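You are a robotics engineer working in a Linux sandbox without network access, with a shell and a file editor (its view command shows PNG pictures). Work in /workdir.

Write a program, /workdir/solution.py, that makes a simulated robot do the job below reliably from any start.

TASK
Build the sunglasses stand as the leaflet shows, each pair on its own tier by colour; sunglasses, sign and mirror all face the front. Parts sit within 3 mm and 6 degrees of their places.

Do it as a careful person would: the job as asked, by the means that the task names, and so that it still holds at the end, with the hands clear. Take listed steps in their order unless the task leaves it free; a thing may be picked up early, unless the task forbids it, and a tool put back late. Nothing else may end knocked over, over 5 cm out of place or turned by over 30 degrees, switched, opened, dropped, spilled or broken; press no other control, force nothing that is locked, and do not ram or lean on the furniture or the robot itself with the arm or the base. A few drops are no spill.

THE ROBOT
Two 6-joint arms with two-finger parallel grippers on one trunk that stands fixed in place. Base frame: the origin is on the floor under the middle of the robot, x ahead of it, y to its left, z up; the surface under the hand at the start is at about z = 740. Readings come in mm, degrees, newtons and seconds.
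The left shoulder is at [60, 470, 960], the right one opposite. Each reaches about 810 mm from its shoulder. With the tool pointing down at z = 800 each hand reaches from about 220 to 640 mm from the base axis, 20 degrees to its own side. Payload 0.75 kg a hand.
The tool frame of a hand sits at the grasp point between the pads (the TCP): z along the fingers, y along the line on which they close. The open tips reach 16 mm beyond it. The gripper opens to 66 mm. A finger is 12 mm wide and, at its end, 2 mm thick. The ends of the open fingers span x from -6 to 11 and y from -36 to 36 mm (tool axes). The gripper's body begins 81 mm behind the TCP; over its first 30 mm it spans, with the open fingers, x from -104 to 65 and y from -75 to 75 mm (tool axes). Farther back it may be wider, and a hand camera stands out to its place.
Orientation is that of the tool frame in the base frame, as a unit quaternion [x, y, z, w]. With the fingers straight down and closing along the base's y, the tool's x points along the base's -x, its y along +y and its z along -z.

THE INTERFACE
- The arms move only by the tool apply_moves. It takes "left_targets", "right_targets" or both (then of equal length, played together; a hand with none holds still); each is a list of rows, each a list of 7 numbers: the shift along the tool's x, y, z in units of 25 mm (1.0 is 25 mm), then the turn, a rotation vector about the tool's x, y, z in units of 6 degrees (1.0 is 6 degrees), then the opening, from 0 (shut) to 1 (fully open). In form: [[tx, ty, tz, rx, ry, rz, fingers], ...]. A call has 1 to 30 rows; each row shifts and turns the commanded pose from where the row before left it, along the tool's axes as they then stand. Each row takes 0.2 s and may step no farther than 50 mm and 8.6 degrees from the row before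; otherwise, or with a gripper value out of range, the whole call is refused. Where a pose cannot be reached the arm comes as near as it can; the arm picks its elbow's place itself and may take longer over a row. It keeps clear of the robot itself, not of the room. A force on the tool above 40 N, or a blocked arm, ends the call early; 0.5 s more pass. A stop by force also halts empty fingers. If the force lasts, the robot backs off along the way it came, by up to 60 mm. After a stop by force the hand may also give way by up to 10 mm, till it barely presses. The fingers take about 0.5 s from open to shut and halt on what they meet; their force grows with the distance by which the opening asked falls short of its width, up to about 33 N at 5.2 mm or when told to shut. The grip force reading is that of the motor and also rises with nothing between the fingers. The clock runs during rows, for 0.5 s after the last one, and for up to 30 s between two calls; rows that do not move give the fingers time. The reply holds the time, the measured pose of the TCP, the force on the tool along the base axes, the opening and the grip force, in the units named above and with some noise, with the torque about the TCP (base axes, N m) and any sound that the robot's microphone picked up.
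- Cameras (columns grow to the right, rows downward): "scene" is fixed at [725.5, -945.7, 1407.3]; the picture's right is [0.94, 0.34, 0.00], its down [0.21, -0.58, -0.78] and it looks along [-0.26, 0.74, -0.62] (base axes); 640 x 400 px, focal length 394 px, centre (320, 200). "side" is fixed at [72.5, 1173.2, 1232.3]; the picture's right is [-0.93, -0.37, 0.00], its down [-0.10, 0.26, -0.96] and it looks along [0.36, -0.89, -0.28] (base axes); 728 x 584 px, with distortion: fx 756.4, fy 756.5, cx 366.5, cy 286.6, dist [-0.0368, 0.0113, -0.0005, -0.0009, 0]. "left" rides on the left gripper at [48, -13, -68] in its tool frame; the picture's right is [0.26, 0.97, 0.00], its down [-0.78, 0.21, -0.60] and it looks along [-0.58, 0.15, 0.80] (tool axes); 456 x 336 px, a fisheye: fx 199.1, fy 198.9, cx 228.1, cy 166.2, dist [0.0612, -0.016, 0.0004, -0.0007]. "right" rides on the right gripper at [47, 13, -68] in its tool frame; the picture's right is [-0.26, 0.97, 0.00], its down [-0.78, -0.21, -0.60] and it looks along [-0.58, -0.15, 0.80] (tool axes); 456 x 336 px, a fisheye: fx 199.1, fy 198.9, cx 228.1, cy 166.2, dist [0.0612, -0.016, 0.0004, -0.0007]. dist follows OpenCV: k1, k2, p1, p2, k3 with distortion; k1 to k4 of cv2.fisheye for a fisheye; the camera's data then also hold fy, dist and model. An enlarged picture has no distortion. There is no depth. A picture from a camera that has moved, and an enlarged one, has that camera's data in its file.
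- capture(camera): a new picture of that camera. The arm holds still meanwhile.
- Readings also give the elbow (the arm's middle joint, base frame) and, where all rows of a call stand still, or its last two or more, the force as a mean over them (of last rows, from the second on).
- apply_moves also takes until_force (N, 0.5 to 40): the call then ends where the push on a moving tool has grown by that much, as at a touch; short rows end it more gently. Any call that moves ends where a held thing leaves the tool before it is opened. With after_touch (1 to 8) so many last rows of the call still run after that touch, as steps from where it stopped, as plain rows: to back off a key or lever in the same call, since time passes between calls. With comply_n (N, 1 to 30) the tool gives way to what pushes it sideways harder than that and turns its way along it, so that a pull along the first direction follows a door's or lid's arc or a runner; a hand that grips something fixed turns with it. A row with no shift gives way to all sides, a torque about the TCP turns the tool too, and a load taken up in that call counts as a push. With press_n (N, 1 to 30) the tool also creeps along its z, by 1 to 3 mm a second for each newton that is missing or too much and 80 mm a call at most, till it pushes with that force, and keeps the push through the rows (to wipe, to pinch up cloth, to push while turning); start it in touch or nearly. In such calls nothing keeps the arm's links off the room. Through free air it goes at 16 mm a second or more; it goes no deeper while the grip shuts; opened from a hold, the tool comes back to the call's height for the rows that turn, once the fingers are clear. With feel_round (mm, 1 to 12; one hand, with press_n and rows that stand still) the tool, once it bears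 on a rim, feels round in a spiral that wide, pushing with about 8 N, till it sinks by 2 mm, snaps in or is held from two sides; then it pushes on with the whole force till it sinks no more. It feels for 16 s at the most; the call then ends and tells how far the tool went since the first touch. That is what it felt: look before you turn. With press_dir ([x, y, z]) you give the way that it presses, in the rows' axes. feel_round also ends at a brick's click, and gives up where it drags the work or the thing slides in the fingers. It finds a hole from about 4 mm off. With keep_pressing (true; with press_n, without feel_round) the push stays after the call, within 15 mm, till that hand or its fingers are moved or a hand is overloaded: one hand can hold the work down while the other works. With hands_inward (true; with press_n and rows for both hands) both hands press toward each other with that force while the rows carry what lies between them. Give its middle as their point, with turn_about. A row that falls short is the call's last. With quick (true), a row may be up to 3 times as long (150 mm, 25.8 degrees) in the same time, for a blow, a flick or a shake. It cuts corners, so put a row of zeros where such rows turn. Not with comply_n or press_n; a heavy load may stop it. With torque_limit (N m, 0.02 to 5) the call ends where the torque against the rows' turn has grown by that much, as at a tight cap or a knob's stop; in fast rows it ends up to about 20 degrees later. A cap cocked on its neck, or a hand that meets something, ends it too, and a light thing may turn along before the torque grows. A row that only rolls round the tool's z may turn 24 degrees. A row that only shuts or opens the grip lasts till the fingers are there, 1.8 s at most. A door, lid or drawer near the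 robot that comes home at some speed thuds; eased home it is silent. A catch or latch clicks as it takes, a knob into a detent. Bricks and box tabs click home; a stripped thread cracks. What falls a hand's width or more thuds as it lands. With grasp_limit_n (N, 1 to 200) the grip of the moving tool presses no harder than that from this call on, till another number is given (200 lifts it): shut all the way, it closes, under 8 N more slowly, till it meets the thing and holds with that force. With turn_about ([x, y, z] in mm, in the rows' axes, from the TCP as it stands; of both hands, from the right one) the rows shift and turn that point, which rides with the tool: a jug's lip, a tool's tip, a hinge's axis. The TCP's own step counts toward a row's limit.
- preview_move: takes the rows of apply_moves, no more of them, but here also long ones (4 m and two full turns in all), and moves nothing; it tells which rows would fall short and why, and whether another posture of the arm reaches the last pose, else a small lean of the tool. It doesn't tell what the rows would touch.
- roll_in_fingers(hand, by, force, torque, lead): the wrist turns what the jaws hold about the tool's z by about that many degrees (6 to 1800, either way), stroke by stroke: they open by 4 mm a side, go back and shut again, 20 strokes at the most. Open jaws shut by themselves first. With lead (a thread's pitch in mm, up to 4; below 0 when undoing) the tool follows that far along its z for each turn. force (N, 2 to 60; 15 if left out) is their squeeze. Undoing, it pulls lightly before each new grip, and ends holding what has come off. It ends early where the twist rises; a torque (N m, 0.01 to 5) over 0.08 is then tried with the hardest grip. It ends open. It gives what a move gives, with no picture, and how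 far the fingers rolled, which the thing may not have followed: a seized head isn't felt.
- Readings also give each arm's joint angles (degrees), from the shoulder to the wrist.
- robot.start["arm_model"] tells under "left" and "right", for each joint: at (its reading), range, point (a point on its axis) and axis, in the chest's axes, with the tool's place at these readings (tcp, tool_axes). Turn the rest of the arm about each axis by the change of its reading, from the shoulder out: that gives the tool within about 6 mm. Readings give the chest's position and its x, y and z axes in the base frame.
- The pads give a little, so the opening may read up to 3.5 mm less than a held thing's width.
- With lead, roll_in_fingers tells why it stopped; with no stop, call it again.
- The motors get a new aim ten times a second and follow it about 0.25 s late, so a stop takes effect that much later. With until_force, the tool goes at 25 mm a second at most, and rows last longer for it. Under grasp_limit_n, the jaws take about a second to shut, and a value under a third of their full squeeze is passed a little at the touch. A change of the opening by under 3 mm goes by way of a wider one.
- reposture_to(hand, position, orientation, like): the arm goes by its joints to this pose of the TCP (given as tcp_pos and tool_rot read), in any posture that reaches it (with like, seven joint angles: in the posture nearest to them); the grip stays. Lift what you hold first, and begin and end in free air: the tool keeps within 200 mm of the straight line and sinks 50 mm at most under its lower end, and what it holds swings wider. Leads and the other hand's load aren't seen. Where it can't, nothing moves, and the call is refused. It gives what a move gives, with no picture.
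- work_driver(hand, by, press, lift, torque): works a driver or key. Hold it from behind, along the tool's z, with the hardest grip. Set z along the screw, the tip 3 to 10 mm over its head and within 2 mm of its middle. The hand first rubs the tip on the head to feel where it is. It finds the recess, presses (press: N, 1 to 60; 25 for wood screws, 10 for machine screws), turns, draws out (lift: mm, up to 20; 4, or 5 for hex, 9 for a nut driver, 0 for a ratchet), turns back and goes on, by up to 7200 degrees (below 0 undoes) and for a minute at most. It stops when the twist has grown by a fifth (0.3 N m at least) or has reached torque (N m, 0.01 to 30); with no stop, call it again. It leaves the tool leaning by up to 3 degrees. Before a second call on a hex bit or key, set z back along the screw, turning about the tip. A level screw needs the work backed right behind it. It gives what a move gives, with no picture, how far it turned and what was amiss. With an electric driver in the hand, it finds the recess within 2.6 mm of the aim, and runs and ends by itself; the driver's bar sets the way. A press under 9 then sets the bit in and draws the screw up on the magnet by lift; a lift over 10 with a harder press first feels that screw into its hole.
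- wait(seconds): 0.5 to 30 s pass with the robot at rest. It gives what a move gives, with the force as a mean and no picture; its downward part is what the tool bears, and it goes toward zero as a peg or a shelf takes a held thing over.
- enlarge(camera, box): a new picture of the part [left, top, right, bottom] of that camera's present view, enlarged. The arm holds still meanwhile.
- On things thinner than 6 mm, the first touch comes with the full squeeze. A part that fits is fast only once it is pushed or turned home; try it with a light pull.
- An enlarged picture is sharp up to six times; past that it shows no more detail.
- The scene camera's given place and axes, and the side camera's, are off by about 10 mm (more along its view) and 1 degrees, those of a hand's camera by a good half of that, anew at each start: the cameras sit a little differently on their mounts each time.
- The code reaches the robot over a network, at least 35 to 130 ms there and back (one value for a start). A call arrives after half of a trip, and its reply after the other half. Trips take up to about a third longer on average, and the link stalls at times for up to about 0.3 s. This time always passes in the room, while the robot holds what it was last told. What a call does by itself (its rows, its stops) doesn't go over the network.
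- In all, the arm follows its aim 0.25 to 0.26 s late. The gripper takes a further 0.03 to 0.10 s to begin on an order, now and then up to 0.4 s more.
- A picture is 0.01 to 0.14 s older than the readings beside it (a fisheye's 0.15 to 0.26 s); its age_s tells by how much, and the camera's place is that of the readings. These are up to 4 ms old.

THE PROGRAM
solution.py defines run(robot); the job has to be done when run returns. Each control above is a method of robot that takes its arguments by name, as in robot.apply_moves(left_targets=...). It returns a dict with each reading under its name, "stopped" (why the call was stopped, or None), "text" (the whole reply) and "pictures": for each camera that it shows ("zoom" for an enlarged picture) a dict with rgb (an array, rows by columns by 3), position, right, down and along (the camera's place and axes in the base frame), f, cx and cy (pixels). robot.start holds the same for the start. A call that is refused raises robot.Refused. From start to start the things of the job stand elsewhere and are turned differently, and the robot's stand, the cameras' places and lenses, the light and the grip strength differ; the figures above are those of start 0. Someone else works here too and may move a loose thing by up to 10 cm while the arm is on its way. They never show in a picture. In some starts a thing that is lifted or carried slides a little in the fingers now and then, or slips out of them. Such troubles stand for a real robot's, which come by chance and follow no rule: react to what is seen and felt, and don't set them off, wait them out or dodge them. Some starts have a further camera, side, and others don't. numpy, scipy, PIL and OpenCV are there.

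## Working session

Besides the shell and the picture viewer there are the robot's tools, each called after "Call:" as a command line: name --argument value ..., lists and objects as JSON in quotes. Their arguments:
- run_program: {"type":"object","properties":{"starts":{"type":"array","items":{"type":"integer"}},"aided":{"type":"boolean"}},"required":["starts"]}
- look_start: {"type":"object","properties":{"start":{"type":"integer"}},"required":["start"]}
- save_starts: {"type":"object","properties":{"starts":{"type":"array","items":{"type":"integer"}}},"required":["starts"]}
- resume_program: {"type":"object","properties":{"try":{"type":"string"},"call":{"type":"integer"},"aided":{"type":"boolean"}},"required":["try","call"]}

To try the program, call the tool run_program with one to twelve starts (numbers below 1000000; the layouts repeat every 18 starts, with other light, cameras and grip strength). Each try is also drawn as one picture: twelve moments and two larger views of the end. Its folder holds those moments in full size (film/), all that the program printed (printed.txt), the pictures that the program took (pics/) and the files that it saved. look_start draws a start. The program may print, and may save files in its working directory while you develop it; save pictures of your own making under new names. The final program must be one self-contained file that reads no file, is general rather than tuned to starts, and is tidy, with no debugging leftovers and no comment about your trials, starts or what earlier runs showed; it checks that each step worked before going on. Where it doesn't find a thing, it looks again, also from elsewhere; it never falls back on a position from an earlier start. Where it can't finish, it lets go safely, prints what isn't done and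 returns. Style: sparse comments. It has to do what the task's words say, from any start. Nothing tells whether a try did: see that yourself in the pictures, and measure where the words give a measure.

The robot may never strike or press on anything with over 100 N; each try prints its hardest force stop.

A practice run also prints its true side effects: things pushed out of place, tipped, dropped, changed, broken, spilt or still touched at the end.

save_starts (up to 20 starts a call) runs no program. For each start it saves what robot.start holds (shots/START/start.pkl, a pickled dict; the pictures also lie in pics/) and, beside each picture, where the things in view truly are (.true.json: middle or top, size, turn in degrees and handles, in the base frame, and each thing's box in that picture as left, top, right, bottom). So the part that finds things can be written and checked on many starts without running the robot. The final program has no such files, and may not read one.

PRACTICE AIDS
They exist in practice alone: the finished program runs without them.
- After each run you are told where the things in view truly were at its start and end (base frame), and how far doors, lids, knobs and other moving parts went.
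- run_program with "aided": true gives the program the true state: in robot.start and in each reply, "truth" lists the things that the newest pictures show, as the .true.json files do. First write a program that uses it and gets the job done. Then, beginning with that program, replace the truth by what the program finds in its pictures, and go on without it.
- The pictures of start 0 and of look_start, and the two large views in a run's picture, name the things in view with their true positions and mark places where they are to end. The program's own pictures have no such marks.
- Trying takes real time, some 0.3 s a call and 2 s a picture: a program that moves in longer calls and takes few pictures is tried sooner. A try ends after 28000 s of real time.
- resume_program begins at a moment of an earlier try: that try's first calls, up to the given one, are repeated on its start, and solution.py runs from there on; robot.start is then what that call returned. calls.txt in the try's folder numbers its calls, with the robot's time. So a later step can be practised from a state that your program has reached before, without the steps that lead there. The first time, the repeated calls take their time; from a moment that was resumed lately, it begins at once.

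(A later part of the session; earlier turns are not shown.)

```bash
cd /workdir; wc -l src/*; ls dev
```

```text
      0 src/__pycache__
    100 src/a_geo.py
    148 src/b_shape.py
    112 src/c_parts.py
    238 src/d_vision.py
     58 src/dbg.py
    224 src/e_arm.py
    230 src/f_world.py
    190 src/g_plan.py
    152 src/h_cell.py
    183 src/i_hands.py
    156 src/i_join.py
    241 src/j_job.py
   2032 total
P.pkl
__pycache__
ba.py
bb.py
cap.py
chk.py
dv.py
extra.pkl
extra.py
fake.py
geo.py
lg.sh
mo.py
mont.py
off.py
p1.py
p2.py
p3.py
p4.py
par.py
res.py
res.txt
t1.pkl
t1.py
t2.py
t20.py
t21.py
t22.py
t3.pkl
t3.py
t4.py
t5.py
t6.py
u1.py
u2.py
u3.py
u4.py
u5.py
u6.py
u6b.py
u7.py
u8.py
use.sh
vis.py
w1.py
w10.py
w11.py
w12.py
w13.py
w2.py
w3.py
w4.py
w5.py
w6.py
w7.py
w8.py
w9.py
x1.py
x2.py
x3.py
x4.py
x5.py
x6.py
x7.pywc: src/__pycache__: Is a directory
```

```bash
cd /workdir/src; cat a_geo.py b_shape.py c_parts.py
```

```text
"""Builds the sunglasses stand with two arms, guided by the hand cameras."""
import itertools

import cv2
import numpy as np
from numpy.linalg import norm
from scipy.spatial.transform import Rotation

cv2.setNumThreads(1)
RNG = np.random.default_rng(0)
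X, Y, Z = np.eye(3)
TABLE = 740.0


class Trouble(Exception):
    """A step that did not work."""


# ---------------------------------------------------------------- geometry (mm and degrees)

def unit(v):
    return np.asarray(v, float) / (norm(v, axis=-1, keepdims=True) + 1e-12)


def rot(v):
    return cv2.Rodrigues(np.radians(np.asarray(v, float)))[0]


def rotvec(R):
    return np.degrees(Rotation.from_matrix(R[..., :3, :3]).as_rotvec())


def spin(axis, angle):
    """Turns about the x, y or z axis (0, 1, 2), one for each angle."""
    a, i, j = np.radians(angle), (axis + 1) % 3, (axis + 2) % 3
    R = np.zeros(np.shape(a) + (3, 3))
    R[..., axis, axis] = 1
    R[..., i, i] = R[..., j, j] = np.cos(a)
    R[..., j, i] = np.sin(a)
    R[..., i, j] = -R[..., j, i]
    return R


def pose(p=(0, 0, 0), R=np.eye(3)):
    T = np.zeros(np.broadcast_shapes(np.shape(p)[:-1], np.shape(R)[:-2]) + (4, 4))
    T[..., :3, :3], T[..., :3, 3], T[..., 3, 3] = R, p, 1
    return T


def flat(x, y, z, yaw=0):
    return pose((x, y, z), spin(2, yaw))


def inv(T):
    R = np.swapaxes(T[..., :3, :3], -1, -2)
    return pose(-(R @ T[..., :3, 3:])[..., 0], R)


def app(T, points):
    if T.ndim == 2:
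        return np.asarray(points, float) @ T[:3, :3].T + T[:3, 3]
    return points @ np.swapaxes(T[..., :3, :3], -1, -2) + T[..., None, :3, 3]


def raised(T, height):
    return pose(np.multiply.outer(height, Z)) @ T


def nudge(x):
    return pose(x[:3], rot(x[3:]))


def twist(T):
    return np.r_[T[:3, 3], rotvec(T)]


def adjoint(T):
    """Carries small motions from the frame T to the frame that T is given in."""
    R = T[:3, :3]
    return np.block([[R, np.radians(np.cross(T[:3, 3], R.T).T)], [np.zeros((3, 3)), R]])


def heading(v):
    return np.degrees(np.arctan2(v[..., 1], v[..., 0]))


def ramp(x, a, b):
    return np.clip((x - a) / (b - a), 0, 1)


def lattice(*axes):
    return np.array(list(itertools.product(*axes)), float)


def about(point, turn):
    """Turns about the upright through a point."""
    return pose(point, spin(2, turn)) @ pose(-np.asarray(point, float))


HALF_TURN = flat(0, 0, 0, 180)
from a_geo import *  #D

# ---------------------------------------------------------------- shapes

OAK, WALNUT, YELLOW, TEAL, PINK, RED, PRINT, BLANK, BLACK, WHITE, GLASS, ANY = range(12)
FIX, COUNTS = [], []  #D


def moved(solids, T):
    normals = solids[..., :3] @ T[:3, :3].T
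    return np.dstack([normals, solids[..., 3] + normals @ T[:3, 3]])


class Shape:
    """A thing as edge samples to fit to pictures, spots of known tint, and boxes that hide and obstruct.
    A sample holds its point, direction, two face normals, rounding, tint and weight (below 0 within a face)."""

    def __init__(self):
        self.edges, self.spots, self.frames, self.halves, self.slack = [], [], [], [], []

    def line(self, a, b, n1, n2, radius, tint, weight=1.0, gap=2.0):
        a, b = np.array(a, float), np.array(b, float)
        n = max(round(norm(b - a) / gap), min(8, 1 + int(norm(b - a) / 0.5)))
        n = FIX.pop(0) if FIX else n  #D
        COUNTS.append(n)  #D
        for t in (np.arange(n) + 0.5) / n:
            self.edges.append([*(a + t * (b - a)), *unit(b - a), *n1, *n2, radius, tint, weight])
        return self

    def box(self, frame, size, slack=0.3):
        self.frames.append(frame)
        self.halves.append(np.array(size) / 2)
        self.slack.append(np.ones(3) * slack)
        return self

    def patch(self, centre, u, v, normal, tint):
        steps = [np.linspace(-0.75, 0.75, int(np.clip(norm(w) / 4, 1, 7)) + 1) for w in (u, v)]
        self.spots += [[*(centre + i * u + j * v), *normal, tint] for i, j in lattice(*steps)]
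        return self

    def block(self, x, y, z0, z1, sx, sy, corner, bevel, tint, plain=True):
        self.box(pose((x, y, (z0 + z1) / 2)), (sx, sy, z1 - z0), 0.25 + 0.3 * np.array([corner, corner, bevel]))
        centre, end = np.array([x, y, 0.0]), max(corner, bevel) + 0.5
        for n, t, depth, width in ((X, Y, sx, sy), (-X, Y, sx, sy), (Y, X, sy, sx), (-Y, X, sy, sx)):
            for z, up in ((z1 - bevel, Z), (z0 + bevel, -Z)):
                mid = centre + n * (depth / 2 - bevel) + Z * z
                self.line(mid - t * (width / 2 - end), mid + t * (width / 2 - end), n, up, bevel, tint)
            if plain:
                self.patch(centre + n * depth / 2 + Z * (z0 + z1) / 2, t * width / 2, Z * (z1 - z0) / 2, n, tint)
        for z, up in ((z1, Z), (z0, -Z)):
            self.patch(centre + Z * z, X * sx / 2, Y * sy / 2, up, tint)
        for i, j in itertools.product((1, -1), repeat=2):
            foot = centre + [i * (sx / 2 - corner), j * (sy / 2 - corner), 0]
            self.line(foot + Z * (z0 + bevel + 0.5), foot + Z * (z1 - bevel - 0.5), i * X, j * Y, corner, tint)
        return self

    def tenon(self, y, z0, z1, sx, sy, tint, inset=1.3, rise=1.4):
        self.box(pose((0, y, (z0 + z1 - rise) / 2)), (sx, sy, z1 - z0 - rise))
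        self.box(pose((0, y, z1 - rise)), (sx - 2 * inset, sy - 2 * inset, 2 * rise))
        ways, half = np.array([X, Y, -X, -Y]), np.array([sx, sy, 0]) / 2
        for n, t in zip(ways, np.roll(ways, -1, 0)):
            slant = unit(rise * n + inset * Z)
            for z, size, faces in ((z0, half, (n, -Z)), (z1 - rise, half, (n, slant)), (z1, half - inset, (slant, Z))):
                mid, reach = y * Y + z * Z + n * size, t * (size - 0.5)
                self.line(mid - reach, mid + reach, *faces, 0, tint, gap=1.5)
            foot = y * Y + (n + t) * half
            self.line(foot + Z * (z0 + 0.7), foot + Z * (z1 - rise - 0.5), n, t, 0, tint, gap=1.5)
            self.patch(y * Y + n * half + Z * (z0 + z1) / 2, t * half, Z * (z1 - z0) / 2, n, tint)
        return self

    def hole(self, x, y, z, sx, sy, tint):
        for n, t, depth, width in ((X, Y, sx, sy), (-X, Y, sx, sy), (Y, X, sy, sx), (-Y, X, sy, sx)):
            mid = np.array([x, y, z]) + n * depth / 2
            self.line(mid - t * (width / 2 - 0.5), mid + t * (width / 2 - 0.5), Z, -n, 0, tint, -1.0, 1.2)
        return self

    def loop(self, points, side, face, radius, tint, weight=1.0):
        """A closed edge in an upright plane, between a flat face and the outer (1) or inner (-1) wall, or printed (0)."""
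        along = unit(np.roll(points, -1, 0) - np.roll(points, 1, 0))
        for p, t in zip(points, along):
            self.edges.append([*p, *t, *(side * np.cross(Y, t) if side else face), *face, radius, tint, weight])
        return self

    def rod(self, a, b, thick, high, radius, tint, capped=False):
        a, b = np.array(a, float), np.array(b, float)
        way = unit(b - a)
        side = unit(np.cross(Z, way))
        up = np.cross(way, side)
        self.box(pose((a + b) / 2, np.c_[way, side, up]), (norm(b - a), thick, high), 0.25 + 0.3 * radius)
        u, v = side * (thick / 2 - radius), up * (high / 2 - radius)
        for i, j in itertools.product((1, -1), repeat=2):
            self.line(a + i * u + j * v, b + i * u + j * v, i * side, j * up, radius, tint)
        self.spots += [[*p, *up, tint] for p in np.linspace(a, b, 2 + int(norm(b - a) / 12)) + up * high / 2]
        end = b - radius * way
        for i in (1, -1) if capped else ():
            self.line(end + i * u - v, end + i * u + v, i * side, way, radius, tint)
            self.line(end + i * v - u, end + i * v + u, i * up, way, radius, tint)
        return self

    def plate(self, points, thick, radius, tint):
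        """An upright plate whose outline, less the rounding, runs through these points."""
        centre = points.mean(0)
        for face in (Y, -Y):
            self.loop(points + face * (thick / 2 - radius), 1, face, radius, tint)
            self.spots += [[*p, *face, tint] for p in points[::5] + face * thick / 2]
        corners = abs(points - centre)
        for corner in (corners[np.argmax(corners @ [np.cos(t), 0, np.sin(t)])] for t in np.radians([15, 45, 62, 80])):
            self.box(pose(centre), 2 * corner + Y * (thick - 2), (0.3, thick / 2 - 1.5, 0.3))
        return self

    def solids(self, grow):
        normals = np.r_[np.eye(3), -np.eye(3)]
        return np.concatenate([moved(np.c_[normals, np.tile(half, 2)][None], frame)
                               for frame, half in zip(self.frames, self.halves + grow)])

    def holds(self, points):
        return (abs(app(inv(self.frames), points)) < self.halves[:, None]).all(2).any(0)

    def done(self, prune=True):
        E, self.frames, self.halves = np.array(self.edges), np.array(self.frames), np.array(self.halves)
        if prune:
            corner = E[:, :3] + (E[:, 6:9] + E[:, 9:12]) * E[:, 12:13]
            a, b = (self.holds(corner + s * 0.6 * (E[:, 6:9] - E[:, 9:12])) for s in (1, -1))
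            buried = self.holds(corner + 0.6 * (E[:, 6:9] + E[:, 9:12]))
            foot = buried & b & ~a & (E[:, 11] < -0.99)
            E[foot, :3], E[foot, 9:12], E[foot, 12], E[foot, 14] = corner[foot], Z, 0, 0.3
            self.keep = foot | ~(a | b | buried) | (E[:, 14] < 0)  #D
            E = E[foot | ~(a | b | buried) | (E[:, 14] < 0)]
        self.edges, self.core, self.screen = E, self.solids(-np.array(self.slack)), self.solids(0.7)
        spots = np.array(self.spots)
        self.spots = spots[~self.holds(spots[:, :3] + 0.5 * spots[:, 3:6])]
        self.corners = np.vstack([app(F, h * lattice(*[(-1, 1)] * 3)) for F, h in zip(self.frames, self.halves)])
        self.low, self.high = self.corners.min(0), self.corners.max(0)
        gaps = norm(self.corners[:, None] - self.corners * [-1, -1, 1], axis=2).min(1)
        self.plain = len(set(self.spots[:, 6])) == 1
        self.period = 180 if gaps.max() < 1 and self.plain else 360
        self.centre, self.radius = (self.low + self.high) / 2, norm(self.high - self.low) / 2
        return self


def oval(x, z, a, b, power, corner=None):
    """Evenly spaced points round an upright superellipse or, with a corner's size, a rounded oblong."""
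    t = np.radians(np.arange(0.5, 361))
    half, size = np.array([a, 1, b]), np.array([corner or a, 1, corner or b])
    p = np.c_[np.cos(t), 0 * t, np.sin(t)]
    p = p / norm(p, power, axis=1, keepdims=True) * size + np.sign(p) * (half - size)
    way = np.r_[0, np.cumsum(norm(np.diff(p, axis=0), axis=1))]
    return np.array([np.interp(np.arange(100) / 100 * way[-1], way, v) for v in p.T]).T + [x, 0, z]
from b_shape import *  #D

# ---------------------------------------------------------------- the kit (front along -y, z = 0 where a part rests)


def plinth():
    shape = Shape().block(0, 0, 0, 22, 120, 172, 10, 0.3, BLACK).hole(0, -72, 22, 81, 5.9, ANY)
    return shape.block(0, 26, 22, 36, 24, 48, 2, 0.2, WALNUT).tenon(26, 36, 74, 12, 22, WALNUT).done()


def beam():
    shape = Shape().block(0, 0, 0, 12, 28, 160, 4, 0.3, OAK).block(0, 0, 12, 24, 24, 48, 2, 0.3, OAK)
    for y in (-66, 66):
        shape.tenon(y, 12, 21.3, 18, 7, OAK)
    return shape.hole(0, 0, 24, 12.9, 22.9, OAK).done()


def temple_bar():
    shape = Shape().block(0, 0, 0, 10, 166, 24, 0.8, 0.8, OAK).hole(0, 0, 10, 18.6, 7.6, OAK)
    for x in (-79.5, 79.5):
        shape.block(x, 0, 10, 17, 7, 24, 0.8, 0.8, OAK)
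    return shape.done()


def grooved_bar():
    shape = Shape().block(0, 0, 0, 10, 120, 24, 0.8, 0.8, WALNUT).hole(0, 0, 10, 18.6, 7.6, WALNUT)
    for y in (-8.8, 8.8):
        shape.block(0, y, 10, 15, 120, 6.4, 0.8, 0.8, WALNUT)
    return shape.done()


def post():
    return Shape().block(0, 0, 0, 54, 24, 48, 2, 0.2, WALNUT).tenon(0, 54, 92, 12, 22, WALNUT).done()


def cap():
    return Shape().block(0, 0, 0, 53.5, 51.7, 37.7, 2.3, 0.1, OAK).hole(0, 0, 53.5, 36.8, 6.8, OAK).done()


def sunglasses(half, power, tint, sweep=0.0):
    shape = Shape().rod((-7, 0, half + 8), (7, 0, half + 8), 6, 8, 1.4, tint)
    for k in (-1, 1):
        rims = [oval(0, 0, 30.7 - inset, half - inset, power) for inset in (1.4, 3.3)]
        outer, inner = (p + [k * 36.5, 0, half] + sweep * np.outer(np.maximum(k * p[:, 0], 0) * p[:, 2].clip(0), Z + k * X)
                        for p in rims)
        shape.plate(outer, 6, 1.4, tint)
        for face in (Y, -Y):
            shape.loop(inner + 1.6 * face, -1, face, 1.4, tint)
        shape.rod((k * 65, 0, half + 11), (k * 71.8, 0, half + 11), 6, 10, 1.4, tint, True)
        shape.rod((k * 69.5, 3, half + 11), (k * 69.5, 96, half + 11), 3.2, 8, 1.3, tint)
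        shape.rod((k * 69.5, 96, half + 11), (k * 69.5, 133, 1.5), 3.2, 8, 1.3, tint, True)
    return shape.done()


def sign():
    shape = Shape().block(0, 0, -10, 28, 80, 5, 0.2, 0.2, RED, False)
    shape.loop(oval(0, 14.5, 37.2, 11.2, 2, 0.1) - 2.6 * Y, 0, -Y, 0, RED, -1)
    for z, tint in ((1.5, RED), (7, WHITE), (22, WHITE), (27, RED)):
        shape.patch(np.array([0, -2.5, z]), 40 * X, 0.1 * Z, -Y, tint)
    for x in (-38.7, 38.7):
        shape.patch(np.array([x, -2.5, 14]), 0.1 * X, 14 * Z, -Y, RED)
    return shape.patch(np.array([0, 2.5, 14]), 40 * X, 14 * Z, Y, RED).done()


def mirror():
    shape = Shape().plate(oval(0, 31, 49, 30, 2, 15), 6.2, 1, WALNUT).box(pose((0, 0, -5)), (36, 6, 10))
    shape.loop(oval(0, 31, 45.3, 26.2, 2, 12) - 3.1 * Y, 0, -Y, 0, WALNUT, -1)
    shape.spots += [[*p, *Z, WALNUT] for p in np.linspace((-35, 0, 62), (35, 0, 62), 8)]
    for face, tint in ((-Y, GLASS), (Y, WALNUT)):
        shape.patch(31 * Z + 3.1 * face, 40 * X, 24 * Z, face, tint)
    return shape.done()


def holder():
    return Shape().block(0, 0, 0, 18, 110.3, 80, 6, 0.5, WHITE).done()


def leaflet(width=426, height=303, lean=29.7):
    shape, board = Shape(), pose((0, 0, 2), spin(0, -lean))
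    up, back = board[:3, 2], board[:3, 1]
    shape.box(board @ pose((0, 2, height / 2)), (width, 4, height)).box(pose((0, 85, 60)), (width, 60, 120))
    rim = app(board, oval(0, height / 2, width / 2, height / 2, 2, 0.1))
    for p, t in zip(rim, unit(np.roll(rim, -1, 0) - np.roll(rim, 1, 0))):
        shape.edges.append([*p, *t, *-back, *-back, 0, ANY, -1])
    shape.patch(app(board, [0, 0, height / 2]), 0.63 * width * X, 0.62 * height * up, -back, PRINT)
    halo = app(board, oval(0, height / 2, width / 2 + 14, height / 2 + 14, 2, 10))
    shape.spots += [[*p, *-back, BLANK] for p in halo[::2] if p[2] > 0]
    return shape.done(False)


SHAPES = {"plinth": plinth(), "beam": beam(), "temple bar": temple_bar(), "grooved bar": grooved_bar(),
          "post": post(), "cap": cap(), "sign": sign(), "mirror": mirror(), "holder": holder(), "leaflet": leaflet(),
          "yellow sunglasses": sunglasses(21.5, 3.3, YELLOW), "teal sunglasses": sunglasses(20.8, 2, TEAL, 0.005),
          "pink sunglasses": sunglasses(23.2, 2, PINK)}
COUNT = {kind: 3 if kind in ("beam", "temple bar", "grooved bar", "post") else 1 for kind in SHAPES}
HOLDER_TOP = 18.0
TABS = {"sign": np.array([40, 2.5]), "mirror": np.array([18, 3])}
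SLOTS = {"sign": pose((0, -25, HOLDER_TOP)), "mirror": pose((0, 25, HOLDER_TOP))}


def leaflet_steps():
    """Each step's part, the earlier step whose part takes it, its place there and how deep it goes in."""
    steps, core, top = [("plinth", 0, (0, 0, 0), 0), ("sign", 0, (0, -72, 22), 10)], 0, np.array([0, 26, 36])
    for colour in ("yellow", "teal", "pink"):
        n = len(steps)
        steps += [("beam", core, top, 38), ("temple bar", n, (0, 66, 12), 9), ("grooved bar", n, (0, -66, 12), 9),
                  (colour + " sunglasses", n + 2, (0, 0, 10), 5), ("post", core, top + 24 * Z, 14)]
        core, top = n + 4, 54 * Z
    return steps + [("cap", core, top, 38), ("mirror", core + 1, (0, 0, 53.5), 10)]


STEPS = leaflet_steps()
```

```bash
cd /workdir/src; cat d_vision.py e_arm.py
```

```text
from b_shape import *  #D

# ---------------------------------------------------------------- pictures

class Picture:
    """A picture with its lens and its maps of colour, balanced on the grey table."""

    def __init__(self, shot, white=None):
        self.rgb = shot["rgb"]
        self.size = np.array(self.rgb.shape[1::-1])
        self.f, self.c = np.array([shot["f"], shot.get("fy", shot["f"])]), np.array([shot["cx"], shot["cy"]]) - 0.5
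        self.dist = shot["dist"] if shot.get("model") == "fisheye" else None
        smooth = cv2.GaussianBlur(self.rgb.astype(np.float32), (0, 0), 0.7)
        log = np.log(smooth + 12)
        light, a, b = log.mean(2), log[..., 0] - log[..., 1], log[..., 1] - log[..., 2]
        if white is None:
            grey = (np.hypot(a, b) < 0.2) & (light > 4.4) & (light < 5.5)
            white = [float(np.median(v[grey])) for v in (light, a, b)] if grey.any() else [5.0, 0.0, 0.0]
        self.white = white
        light, a, b = light - white[0], a - white[1], b - white[2]
        R, G, B = np.moveaxis(smooth * np.exp([-white[1], 0, white[2]]).astype(np.float32), 2, 0)
        self.colour = np.dstack([(R + G + B) / 3, 2.0 * (R - G), 1.6 * (G - B)])
        warm = ramp(a + b, 0.13, 0.26) * ramp(b, 0.0, 0.08) * ramp(b - a, 0.65, 0.4)
        reddish, plain = a / (abs(b) + 0.02), ramp(np.hypot(a, b), 0.22, 0.12)
        paper = cv2.morphologyEx(light, cv2.MORPH_CLOSE, np.ones((7, 7)))
        ink = (ramp(paper - light, 0.15, 0.3) * ramp(paper, -0.3, -0.1) * plain).astype(np.float32)
        inked = cv2.blur(ink, (61, 61)) > 0.015
        page = cv2.morphologyEx(light, cv2.MORPH_CLOSE, np.ones((21, 21)))
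        printed = inked * ramp(page - (np.percentile(page[inked], 80) if inked.any() else 0), -0.25, -0.12)
        walnut = warm * ramp(reddish, 0.7, 0.95)
        self.tints = np.array([
            warm * ramp(reddish, 1.05, 0.8),
            walnut,
            ramp(b - a, 0.35, 0.6) * ramp(b, 0.4, 0.6),
            ramp(a, -0.2, -0.45),
            ramp(a, 0.2, 0.35) * ramp(b, -0.05, -0.15) * ramp(a, 1.2, 0.9),
            ramp(a, 0.6, 0.9) * ramp(b, 0.25, 0.1),
            printed,
            1 - printed,
            plain * ramp(light, -0.1, -0.45),
            plain * ramp(light, -0.6, -0.2),
            1 - walnut,
            np.ones_like(a)], np.float32)
        self.blind = np.zeros(a.shape, bool)

    def project(self, p):
        if self.dist is None:
            return p[..., :2] / np.maximum(p[..., 2:], 1.0) * self.f + self.c
        r = np.maximum(np.hypot(p[..., 0], p[..., 1]), 1e-9)
        t = np.arctan2(r, p[..., 2])
        return p[..., :2] * (t * np.polyval([*self.dist[::-1], 1], t * t) / r)[..., None] * self.f + self.c

    def rays(self, uv):
        return np.c_[(uv - self.c) / self.f, np.ones(len(uv))]

    def inside(self, uv, margin=3):
        return ((uv > margin) & (uv < self.size - 1 - margin)).all(-1)

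    def shows(self, points, solids):
        uv = self.project(points)
        u, v = np.clip(np.rint(uv), 0, self.size - 1).astype(int).T
        return self.inside(uv) & (points[:, 2] > 15) & ~self.blind[v, u] & ~hidden(points, solids)

    def mask_dark(self, solids):
        """Marks as blind what is dark within the outline of these solids."""
        columns, rows = (np.linspace(0, n, 57) for n in self.size)
        zone = hidden(300 * self.rays(lattice(columns, rows)), solids).reshape(57, 57).T
        zone = cv2.resize(np.uint8(zone), tuple(self.size)) & (self.tints[BLACK] > 0.5)
        self.blind = cv2.dilate(cv2.morphologyEx(zone, cv2.MORPH_OPEN, np.ones((9, 9))), np.ones((7, 7))) > 0


def sample(layer, uv):
    uv = uv.astype(np.float32)
    return cv2.remap(layer, uv[..., 0], uv[..., 1], cv2.INTER_LINEAR, borderMode=cv2.BORDER_REPLICATE)


def hidden(points, solids):
    """Which points are cut off from the eye by convex solids, all in the camera's frame."""
    if not len(points) or not len(solids):
        return np.zeros(len(points), bool)
    planes = np.swapaxes(solids, 0, 1).astype(np.float32)
    slope = planes[..., :3] @ points.T.astype(np.float32) + 1e-12
    meet = planes[..., 3:] / slope
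    return (np.where(slope < 0, meet, 0).max(0).clip(0) < np.where(slope > 0, meet, 1).min(0).clip(max=0.996)).any(0)


def outline(shape, eye):
    """Where a shape's edges show from the eye: points, their outer sides, which are contours, which show at all."""
    E = shape.edges
    ray, n1, n2 = unit(eye - E[:, :3]), E[:, 6:9], E[:, 9:12]
    f1, f2 = (ray * n1).sum(1), (ray * n2).sum(1)
    contour = (f1 > 0) != (f2 > 0)
    side = unit(np.cross(E[:, 3:6], ray))
    side *= np.where((side * (n1 + n2)).sum(1) < 0, -1, 1)[:, None]
    points = E[:, :3] + E[:, 12:13] * np.where(contour[:, None], side, (n1 + n2) * 0.707)
    crease = (np.minimum(f1, f2) > 0.08) & (E[:, 12] < 1.4)
    grazing = (E[:, 14] < 0) & (f1 < 0.25)
    return points, side, contour, ((contour & (abs(E[:, 14]) > 0.5)) | crease) & ~grazing


class Trace:
    """Edge evidence across the visible edges of a shape at the pose T in the camera's frame."""

    def __init__(self, pic, shape, T, screens, reach, most=500):
        points, side, contour, shows = outline(shape, inv(T)[:3, 3])
        cam = app(T, points)
        uv = pic.project(cam)
        rows = np.flatnonzero(shows & pic.inside(uv) & (cam[:, 2] > 15))
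        stride = max(1, len(rows) // (2 * most))
        rows = rows[::stride]
        rows = rows[pic.shows(cam[rows], np.concatenate([moved(shape.core, T), screens]))]
        self.share = stride * len(rows) / max(1, shows.sum())
        flow = np.stack([pic.project(cam[rows] + 0.1 * axis) - uv[rows] for axis in T[:3, :3].T], 2) * 10
        along = (flow @ shape.edges[rows, 3:6, None])[..., 0]
        keep = np.flatnonzero(norm(along, axis=1) > 0.25 * pic.f[0] / norm(cam[rows], axis=1))
        keep = keep[np.linspace(0, len(keep) - 1, min(most, len(keep))).astype(int)]
        rows, flow, along = rows[keep], flow[keep], unit(along[keep])
        self.n, self.uv, self.contour = len(rows), uv[rows], contour[rows]
        self.rows = rows  #D
        if not self.n:
            return
        tint, weight = shape.edges[rows, 13].astype(int), shape.edges[rows, 14]
        normal = along[:, ::-1] * [1, -1]
        pull = (normal[:, None] @ flow)[:, 0]
        outward = np.where((pull * side[rows]).sum(1) < 0, -1, 1)[:, None]
        normal, pull = normal * outward, pull * outward
        self.normal = normal  #D
        self.slope = np.c_[pull, np.radians(np.cross(points[rows], pull))]
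        self.weight = abs(weight) * np.where(self.contour | (weight < 0), 1, 0.5)
        self.swell = (self.contour & (weight > 0.5)) * np.hypot(0.08 * norm(pull, axis=1), 0.25)

        steps = np.arange(-reach - 3, reach + 4)
        grid = self.uv[:, None] + steps[:, None] * normal[:, None]
        a, b, c = (sample(pic.colour, grid + k * along[:, None]) for k in (-1.5, 0, 1.5))
        mean = (a + b + c) / 3
        step = norm(mean[:, 4:-2] - mean[:, 2:-4], axis=2)
        contrast = np.maximum(step - 0.8 * norm(a - c, axis=2)[:, 3:-3], 0) / (mean[:, 3:-3, 0] + 25)
        dye = np.zeros(grid.shape[:2], np.float32)
        for k in np.unique(tint):
            dye[tint == k] = sample(pic.tints[k], grid[tint == k])
        inner, outer = np.maximum(dye[:, :-6], dye[:, 1:-5]), dye[:, 6:]
        rim = (self.contour & (weight > 0.5) & (tint != ANY))[:, None]
        suits = np.where(rim, inner * (1 - 0.45 * outer), np.maximum(inner, outer))
        strength = contrast / (contrast + 0.08) * (0.12 + 0.88 * suits) * pic.inside(grid[:, 3:-3], 1)
        peak = (step[:, 1:-1] >= step[:, :-2]) & (step[:, 1:-1] > step[:, 2:])
        curve = np.minimum(step[:, :-2] - 2 * step[:, 1:-1] + step[:, 2:], -1e-6)
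        spot, value = peak * (steps[4:-4] + 0.5 * (step[:, :-2] - step[:, 2:]) / curve), peak * strength[:, 1:-1]
        best = np.argsort(-value, axis=1)[:, :5]
        self.spot, self.value = np.take_along_axis(spot, best, 1), np.take_along_axis(value, best, 1)

    def match(self, shift, sigma):
        """Each sample's distance to its likeliest edge, and its weight."""
        gap = self.spot - shift[:, None]
        w = self.value ** 2 * np.exp(-0.5 * (gap / sigma) ** 2)
        total = w.sum(1)
        return (w * gap).sum(1) / (total + 1e-9), self.weight * total / (total + 0.08)

    def score(self, shift):
        """The mean support of the edges, and that of the edges which fix the worst supported direction."""
        support = (self.value * np.exp(-0.5 * (self.spot - shift[:, None]) ** 2)).max(1)
        weights = self.weight * (unit(self.slope[:, :3]) ** 4).T
        return support @ self.weight / self.weight.sum(), ((weights @ support + 2) / (weights.sum(1) + 4)).min()


def fill(pic, shape, T, screens):
    """How much of what should show of a shape has the right tint."""
    spots = shape.spots[(unit(inv(T)[:3, 3] - shape.spots[:, :3]) * shape.spots[:, 3:6]).sum(1) > 0.2]
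    cam = app(T, spots[:, :3])
    shows = pic.shows(cam, np.concatenate([moved(shape.core, T), screens]))
    u, v = np.rint(pic.project(cam[shows])).astype(int).T
    return (pic.tints[spots[shows, 6].astype(int), v, u].sum() + 1.5) / (shows.sum() + 2)


class Fit:
    """A shape's pose fitted to a picture's edges, from the guess T with covariance cov in the shape's frame."""

    def __init__(self, pic, shape, T, cov, screens):
        self.good = self.score = self.weakest = self.fill = self.facing = self.n = self.share = self.strain = 0
        self.root = np.linalg.cholesky(cov)

        def trace(v, reach, most):
            return Trace(pic, shape, T @ nudge(self.root @ v), screens, reach, most)

        v = np.zeros(6)
        first = trace(v, 2, 60)
        self.expected = first.share
        if first.n < 8:
            return
        reach = int(np.clip(2.5 * np.percentile(norm(first.slope @ self.root, axis=1), 75), 5, 70))
        ranked = []
        for start in [v] + (self.starts(trace(v, reach, 220), reach) if reach > 6 else []):
            tr = trace(start, 10, 220)
            if tr.n >= 8:
                end, (score, weakest) = self.settle(tr, start, (4, 3, 2, 2, 1.5, 1, 1) if reach > 6 else (2.5, 2, 1.5, 1, 1))
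                ranked.append(((0.75 * score + 0.25 * weakest) * min(1, tr.n / 30) - 0.004 * end @ end, end))
        v = max(ranked, key=lambda r: r[0])[1] if ranked else v
        for sigmas in ((2, 1.5, 1, 1), (1, 0.8, 0.8, 0.8)):
            tr = trace(v, 6, 500)
            if tr.n < 8:
                return
            v, scores = self.settle(tr, v, sigmas)
        self.T, self.n, self.share, self.strain = T @ nudge(self.root @ v), tr.n, tr.share, norm(v)
        self.score, self.weakest, self.fill = *scores, fill(pic, shape, self.T, screens)
        self.facing = self.fill - fill(pic, shape, self.T @ HALF_TURN, screens)
        self.good = self.score > max(0.3, 0.08 * self.strain) and self.weakest > 0.15 and self.fill > 0.3 and self.n > 25
        self.trace = tr  #D

    def starts(self, tr, reach):
        slope, blur, grid = tr.slope @ self.root, max(1.5, reach / 12), np.arange(-reach, reach + 1)
        table = (tr.value[:, None] * np.exp(-0.5 * ((tr.spot[:, None] - grid[:, None]) / blur) ** 2)).max(2)
        table = np.pad(table * tr.weight[:, None], ((0, 0), (1, 1))).astype(np.float32)
        cloud = RNG.normal(size=(1500, 6)) * RNG.uniform(0.3, 1.3, (1500, 1))
        for jitter in (0.3, 0.12, 0):
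            index = np.clip(np.rint(cloud @ slope.T).astype(int) + reach + 1, 0, 2 * reach + 2)
            cloud = cloud[np.argsort(0.004 * tr.n * (cloud ** 2).sum(1) - table[np.arange(tr.n), index].sum(1))]
            if jitter:
                cloud = np.repeat(cloud[:100], 15, 0)
                cloud += jitter * RNG.normal(size=cloud.shape) * (np.arange(1500) % 15 > 0)[:, None]
        starts = []
        for v in cloud[:300]:
            if len(starts) < 4 and all(norm(slope @ (v - s)) > 1.5 * blur * np.sqrt(tr.n) for s in starts):
                starts.append(v)
        return starts

    def settle(self, tr, v, sigmas):
        """Least squares on the matched edges; a seventh unknown takes up that outlines look a little fat or thin."""
        slope, v, d = np.c_[tr.slope @ self.root, tr.swell], np.r_[v, 0], np.zeros(7)
        for sigma in sigmas:
            gap, w = tr.match(slope @ d, sigma)
            weighted = slope.T * w * 0.2 / sigma ** 2
            d = d + np.linalg.solve(weighted @ slope + np.eye(7), weighted @ gap - v - d)
        gap, w = tr.match(slope @ d, sigmas[-1])
        w = w * 0.2 / sigmas[-1] ** 2
        shared = (tr.slope.T * w) @ tr.swell
        share = shared / (w @ tr.swell ** 2 + 1)
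        self.info = (tr.slope.T * w) @ tr.slope - np.outer(share, shared)
        self.pull = (tr.slope.T * w) @ gap - share * ((w * tr.swell) @ gap - d[6])
        return (v + d)[:6], tr.score(slope @ d)
from d_vision import *  #D
import dbg  #D

# ---------------------------------------------------------------- arms

JOINTS = [0, 1, 3, 4, 5, 6]
OFFSET, FLEX, BASE, LOCAL, MOUNT = slice(0, 6), slice(6, 12), slice(12, 18), slice(18, 24), slice(24, 30)
CALIBRATION = 30
LOCAL_DOUBT = np.array([1.0, 1.0, 1.0, 0.17, 0.17, 0.17])
FRICTION, DRAG = np.array([0.12, 0.15, 0.3, 0.1, 0.15, 0.12]), np.array([0, 0.085, 0, 0, 0, 0])
GIVE = np.array([0.16, 0.16, 0.145, 0.5, 0.5, 0.5])
OPEN, PINCH = 66.0, np.array([3.3, 0, 12])


def camera_pose(shot):
    axes = np.array([shot["right"], shot["down"], shot["along"]]).T
    return pose(shot["position"], Rotation.from_matrix(axes).as_matrix())


def fingers(width, top=-14.0, grow=0.8):
    """The two tapering fingers in the tool's frame."""
    shape, solids = Shape(), []
    for side in (-1, 1):
        tip = np.array([[-1.65, 0, 16], [8.35, 0, 16], [8.35, 1.67, 16], [-1.65, 1.67, 16]])
        root = np.array([[-12.2, 2.9, -14], [14.3, 2.9, -14], [14.3, 14.9, -14], [-12.2, 14.9, -14]])
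        tip, root = ((ring + Y * width / 2) * [1, side, 1] for ring in (tip, tip + (root - tip) * (16 - top) / 30))
        normals = side * unit(np.cross(root - tip, np.roll(tip, -1, 0) - tip))
        for i in range(4):
            shape.line(tip[i], root[i], normals[i - 1], normals[i], 0, BLACK, gap=0.7)
            shape.line(tip[i], tip[(i + 1) % 4], normals[i], Z, 0, BLACK, gap=0.7)
        solids.append(np.r_[np.c_[normals, (normals * tip).sum(1)], [[0, 0, 1, 16], [0, 0, -1, -top]]])
    shape.edges, shape.spots, shape.centre = np.array(shape.edges), np.zeros((0, 7)), np.zeros(3)
    shape.core, shape.screen = np.array(solids) - [0, 0, 0, 0.2], np.array(solids) + [0, 0, 0, grow]
    return shape


class Arm:
    """One arm: its kinematics, as read and as calibrated, and its moves."""

    def __init__(self, robot, name):
        self.robot, self.name, self.side = robot, name, 1 if name == "left" else -1
        model = robot.start["arm_model"][name]
        points, at = np.array(model["point"]), model["at"]
        upper = (points[3] - points[1]) @ spin(2, heading(points[5] - points[1])) @ spin(1, at[1])
        self.shoulder, self.limits = points[1] + robot.start["chest position"], np.array(model["range"])[JOINTS]
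        self.crook = np.degrees(np.arctan2(upper[0], upper[2]))
        self.lengths = norm(upper), norm(points[5] - points[3]), norm(model["tcp"] - points[5])
        self.cal, self.held, self.opening = np.zeros(CALIBRATION), None, OPEN
        self.read(robot.start)
        self.strain, self.bias = np.zeros(6), np.zeros(6)
        self.command, self.adrift = self.aim(self.q, 0), True
        self.lens = robot.start["pictures"][name]
        self.mount = inv(self.fk(self.q)) @ camera_pose(self.lens)
        self.white = Picture(self.lens).white

    def chain(self, q):
        """The tool's pose, and each joint's place and axis."""
        q = np.moveaxis(np.asarray(q, float), -1, 0)
        waist = spin(2, q[0])
        elbow = self.shoulder + self.lengths[0] * (waist @ spin(1, q[1] + self.crook))[..., 2]
        fore = waist @ spin(1, q[1] + q[2] - 90) @ spin(0, q[3])
        wrist = elbow + self.lengths[1] * fore[..., 0]
        R = fore @ spin(1, q[4] + 90) @ spin(2, q[5])
        shoulder = np.broadcast_to(self.shoulder, elbow.shape)
        axes = waist[..., 2], waist[..., 1], waist[..., 1], fore[..., 0], fore[..., 1], R[..., 2]
        places = shoulder, shoulder, elbow, wrist, wrist, wrist
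        return pose(wrist + self.lengths[2] * R[..., 2], R), np.stack(places, -2), np.stack(axes, -2)

    def fk(self, q):
        return self.chain(q)[0]

    def ik(self, T):
        a, b, c = self.lengths
        wrist = T[..., :3, 3] - c * T[..., :3, 2] - self.shoulder
        far = norm(wrist, axis=-1)
        rise = np.degrees(np.arccos(wrist[..., 2] / far))
        lean, bend = (np.degrees(np.arccos(np.clip(v, -1, 1))) for v in (
            (a * a + far * far - b * b) / (2 * a * far), (far * far - a * a - b * b) / (2 * a * b)))
        q = [heading(wrist), rise - lean - self.crook, bend + self.crook]
        R = np.swapaxes(spin(2, q[0]) @ spin(1, q[1] + q[2] - 90), -1, -2) @ T[..., :3, :3]
        wrist_angles = np.degrees([np.arctan2(R[..., 1, 2], -R[..., 2, 2]), np.arccos(np.clip(R[..., 0, 2], -1, 1)),
                                   np.arctan2(R[..., 0, 1], -R[..., 0, 0])])
        return np.stack([*q, *wrist_angles], -1)

    def weight(self, q):
        """The torque of the arm's own weight on each joint, in N m."""
        T, places, axes = self.chain(q)
        elbow, wrist, tcp = places[..., 2, :], places[..., 3, :], T[..., :3, 3]
        loads = ((7.8, 0.3 * self.shoulder + 0.7 * elbow, 1), (3.1, 0.65 * elbow + 0.35 * wrist, 2),
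                 (4.0, 0.2 * elbow + 0.8 * wrist, 3), (7.6, 0.6 * wrist + 0.4 * tcp, 4))
        return sum((np.cross(centre[..., None, :] - places, -load * Z) * axes).sum(-1) * (np.arange(6) <= joint)
                   for load, centre, joint in loads) / 1000

    def error(self, q):
        return self.cal[OFFSET] + self.cal[FLEX] * self.weight(q)

    def footing(self):
        return pose(self.shoulder) @ nudge(self.cal[BASE]) @ pose(-self.shoulder)

    def tool(self, q=None):
        """Where the tool truly is when the joints read q."""
        q = self.q if q is None else q
        return self.footing() @ self.fk(q + self.error(q)) @ nudge(self.cal[LOCAL])

    def joints(self, T):
        """What the joints read when the tool truly is at T."""
        q = self.ik(inv(self.footing()) @ T @ inv(nudge(self.cal[LOCAL])))
        return q - self.error(q - self.cal[OFFSET])

    def eye(self):
        return self.mount @ nudge(self.cal[MOUNT])

    def camera(self):
        return self.tool() @ self.eye()

    def sensitivity(self):
        """How the camera moves in the base frame with each number of the calibration."""
        T, places, axes = self.chain(self.q + self.error(self.q))
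        turns = np.r_[np.radians(np.cross(places, axes)).T, axes.T]
        return np.c_[turns, turns * self.weight(self.q), adjoint(pose(self.shoulder)), adjoint(T),
                     adjoint(T @ self.mount)]

    def ease(self, q):
        """How far, in degrees, a posture is from the joints' ends, a stretched elbow and a straight wrist."""
        end = np.minimum(q - self.limits[:, 0], self.limits[:, 1] - q).min(-1)
        awkward = np.minimum(q - [-100, -90, self.crook + 18, -125, 14, -180], [100, 90, 168, 125, 180, 180] - q).min(-1)
        return np.minimum(awkward, np.minimum(end - 1, 4 * (end - 3)))

    def read(self, reply):
        R = Rotation.from_quat(reply[self.name + "_tool_rot"]).as_matrix()
        self.q = self.ik(pose(reply[self.name + "_tcp_pos"], R))
        self.width, self.force = reply[self.name + "_grip_width"], np.array(reply[self.name + "_force"])

    def play(self, commands, rest=1, **options):
        """Sends the command through these joint angles, each at its pace; tells why it was stopped, if it was."""
        rows, here, q = [], self.fk(self.command), self.command
        for goal, pace in commands:
            way = self.fk(np.linspace(q, goal, 9))
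            steps = inv(way[:-1]) @ way[1:]
            size = 8 * max(norm(steps[:, :3, 3], axis=1).max() / 44, norm(rotvec(steps), axis=1).max() / 7.6)
            for T in self.fk(np.linspace(q, goal, int(size / pace) + 2)[1:]):
                rows.append([*(twist(inv(here) @ T) / [25, 25, 25, 6, 6, 6]), self.opening / OPEN])
                here = T
            q = goal
        rows += [[0, 0, 0, 0, 0, 0, self.opening / OPEN]] * rest
        for i in range(0, len(rows), 30):
            targets = {self.name + "_targets": np.array(rows[i:i + 30]).tolist()}
            reply = self.robot.apply_moves(**targets, **options)
            self.read(reply)
            if reply["stopped"] or "short by" in reply["text"]:
                dbg.log("STOP", reply["stopped"], [s for s in reply["text"].split("\n") if "short" in s])  #D
                self.command, self.adrift = self.aim(self.q, 0), True
                return reply["stopped"] or "a row fell short"
        self.command = q
        return None

    def anchor(self):
        """Rows only shift the command, so it is set outright whenever it is not known."""
        T, self.adrift = self.fk(self.command), False
        readings = self.command * [-self.side, 1, 1, -self.side, 1, -self.side]
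        try:
            self.read(self.robot.reposture_to(hand=self.name, position=T[:3, 3].tolist(),
                                              orientation=Rotation.from_matrix(T[:3, :3]).as_quat().tolist(),
                                              like=np.insert(readings, 2, 0).tolist()))
        except self.robot.Refused:
            self.adrift = True

    def aim(self, q, strain):
        """The command that brings the readings to q, against each joint's sag and friction."""
        load = self.weight(q)
        return q + self.bias - GIVE * load + (FRICTION + DRAG * abs(load)) * strain

    def move(self, path, pace=1.0, push=None):
        """Moves the readings through these postures; with push, in touch, it ends bearing down with so many newtons."""
        commands, q, strain = [], self.q, self.strain
        start, sent = self.q, self.command  #D
        for goal in path:
            wanted = np.where(abs(goal - q) > 0.06, np.sign(goal - q), strain)
            if (wanted != strain)[1:3].any() and (pace < 1 or not commands):
                commands.append((self.aim(q, np.where(wanted == strain, wanted, 0.7 * wanted)), max(pace, 0.5)))
            commands.append((self.aim(goal, wanted), pace))
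            before, q, strain = q, goal, wanted
        if push:
            T, places, axes = self.chain(q)
            torque = (np.cross(T[:3, 3] - places, -push * Z) * axes).sum(1) / 1000
            commands.append((self.aim(q, strain) + GIVE * torque, pace))
        stopped = self.play(commands)
        went = self.q - before
        self.strain = np.where(abs(went) > 0.25, np.sign(went), strain)
        if push is None and not stopped:
            self.bias += (0.7 if self.adrift else 0.25) * (self.command - self.aim(self.q, self.strain))
        dbg.moved(self, start, sent, path)  #D
        return stopped

    def relax(self):
        self.strain = np.zeros(6)
        self.play([(self.aim(self.q, 0), 0.5)])

    def jaws(self, opening, **options):
        self.opening = opening
        return self.play([], rest=2, **options)

    def zoom(self, points, margin=0.04):
        """An enlarged picture that shows these points of the base frame."""
        cam = app(inv(self.camera()), points)
        xy = np.clip(cam[:, :2] / np.maximum(cam[:, 2:], 1), [-1.3, -1.05], [1.3, 1.0])
        low, high = xy.min(0) - margin, xy.max(0) + margin
        rim = lattice(*np.linspace(low, high, 5).T)
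        lens = self.lens
        K = np.array([[lens["f"], 0, lens["cx"]], [0, lens["fy"], lens["cy"]], [0, 0, 1]])
        uv = cv2.fisheye.distortPoints(rim[None], K, np.array(lens["dist"]))[0].reshape(5, 5, 2)
        box = [uv[0, :, 0].max(), uv[:, 0, 1].max(), uv[-1, :, 0].min(), uv[:, -1, 1].min()]
        return self.enlarge(box)

    def enlarge(self, box):
        size = np.array(self.lens["rgb"].shape[1::-1])
        low = np.clip(box[:2], 0, size - 60)
        box = np.r_[low, np.clip(box[2:], low + 60, size)]
        shot = self.robot.enlarge(camera=self.name, box=[int(v) for v in box])["pictures"]["zoom"]
        self.q = self.ik(camera_pose(shot) @ inv(self.mount))
        dbg.SHOT[0] += 1  #D
        pic = Picture(shot, self.white)
        pic.mask_dark(moved(fingers(self.width, -60, 3).screen, inv(self.eye())))
        return pic
```

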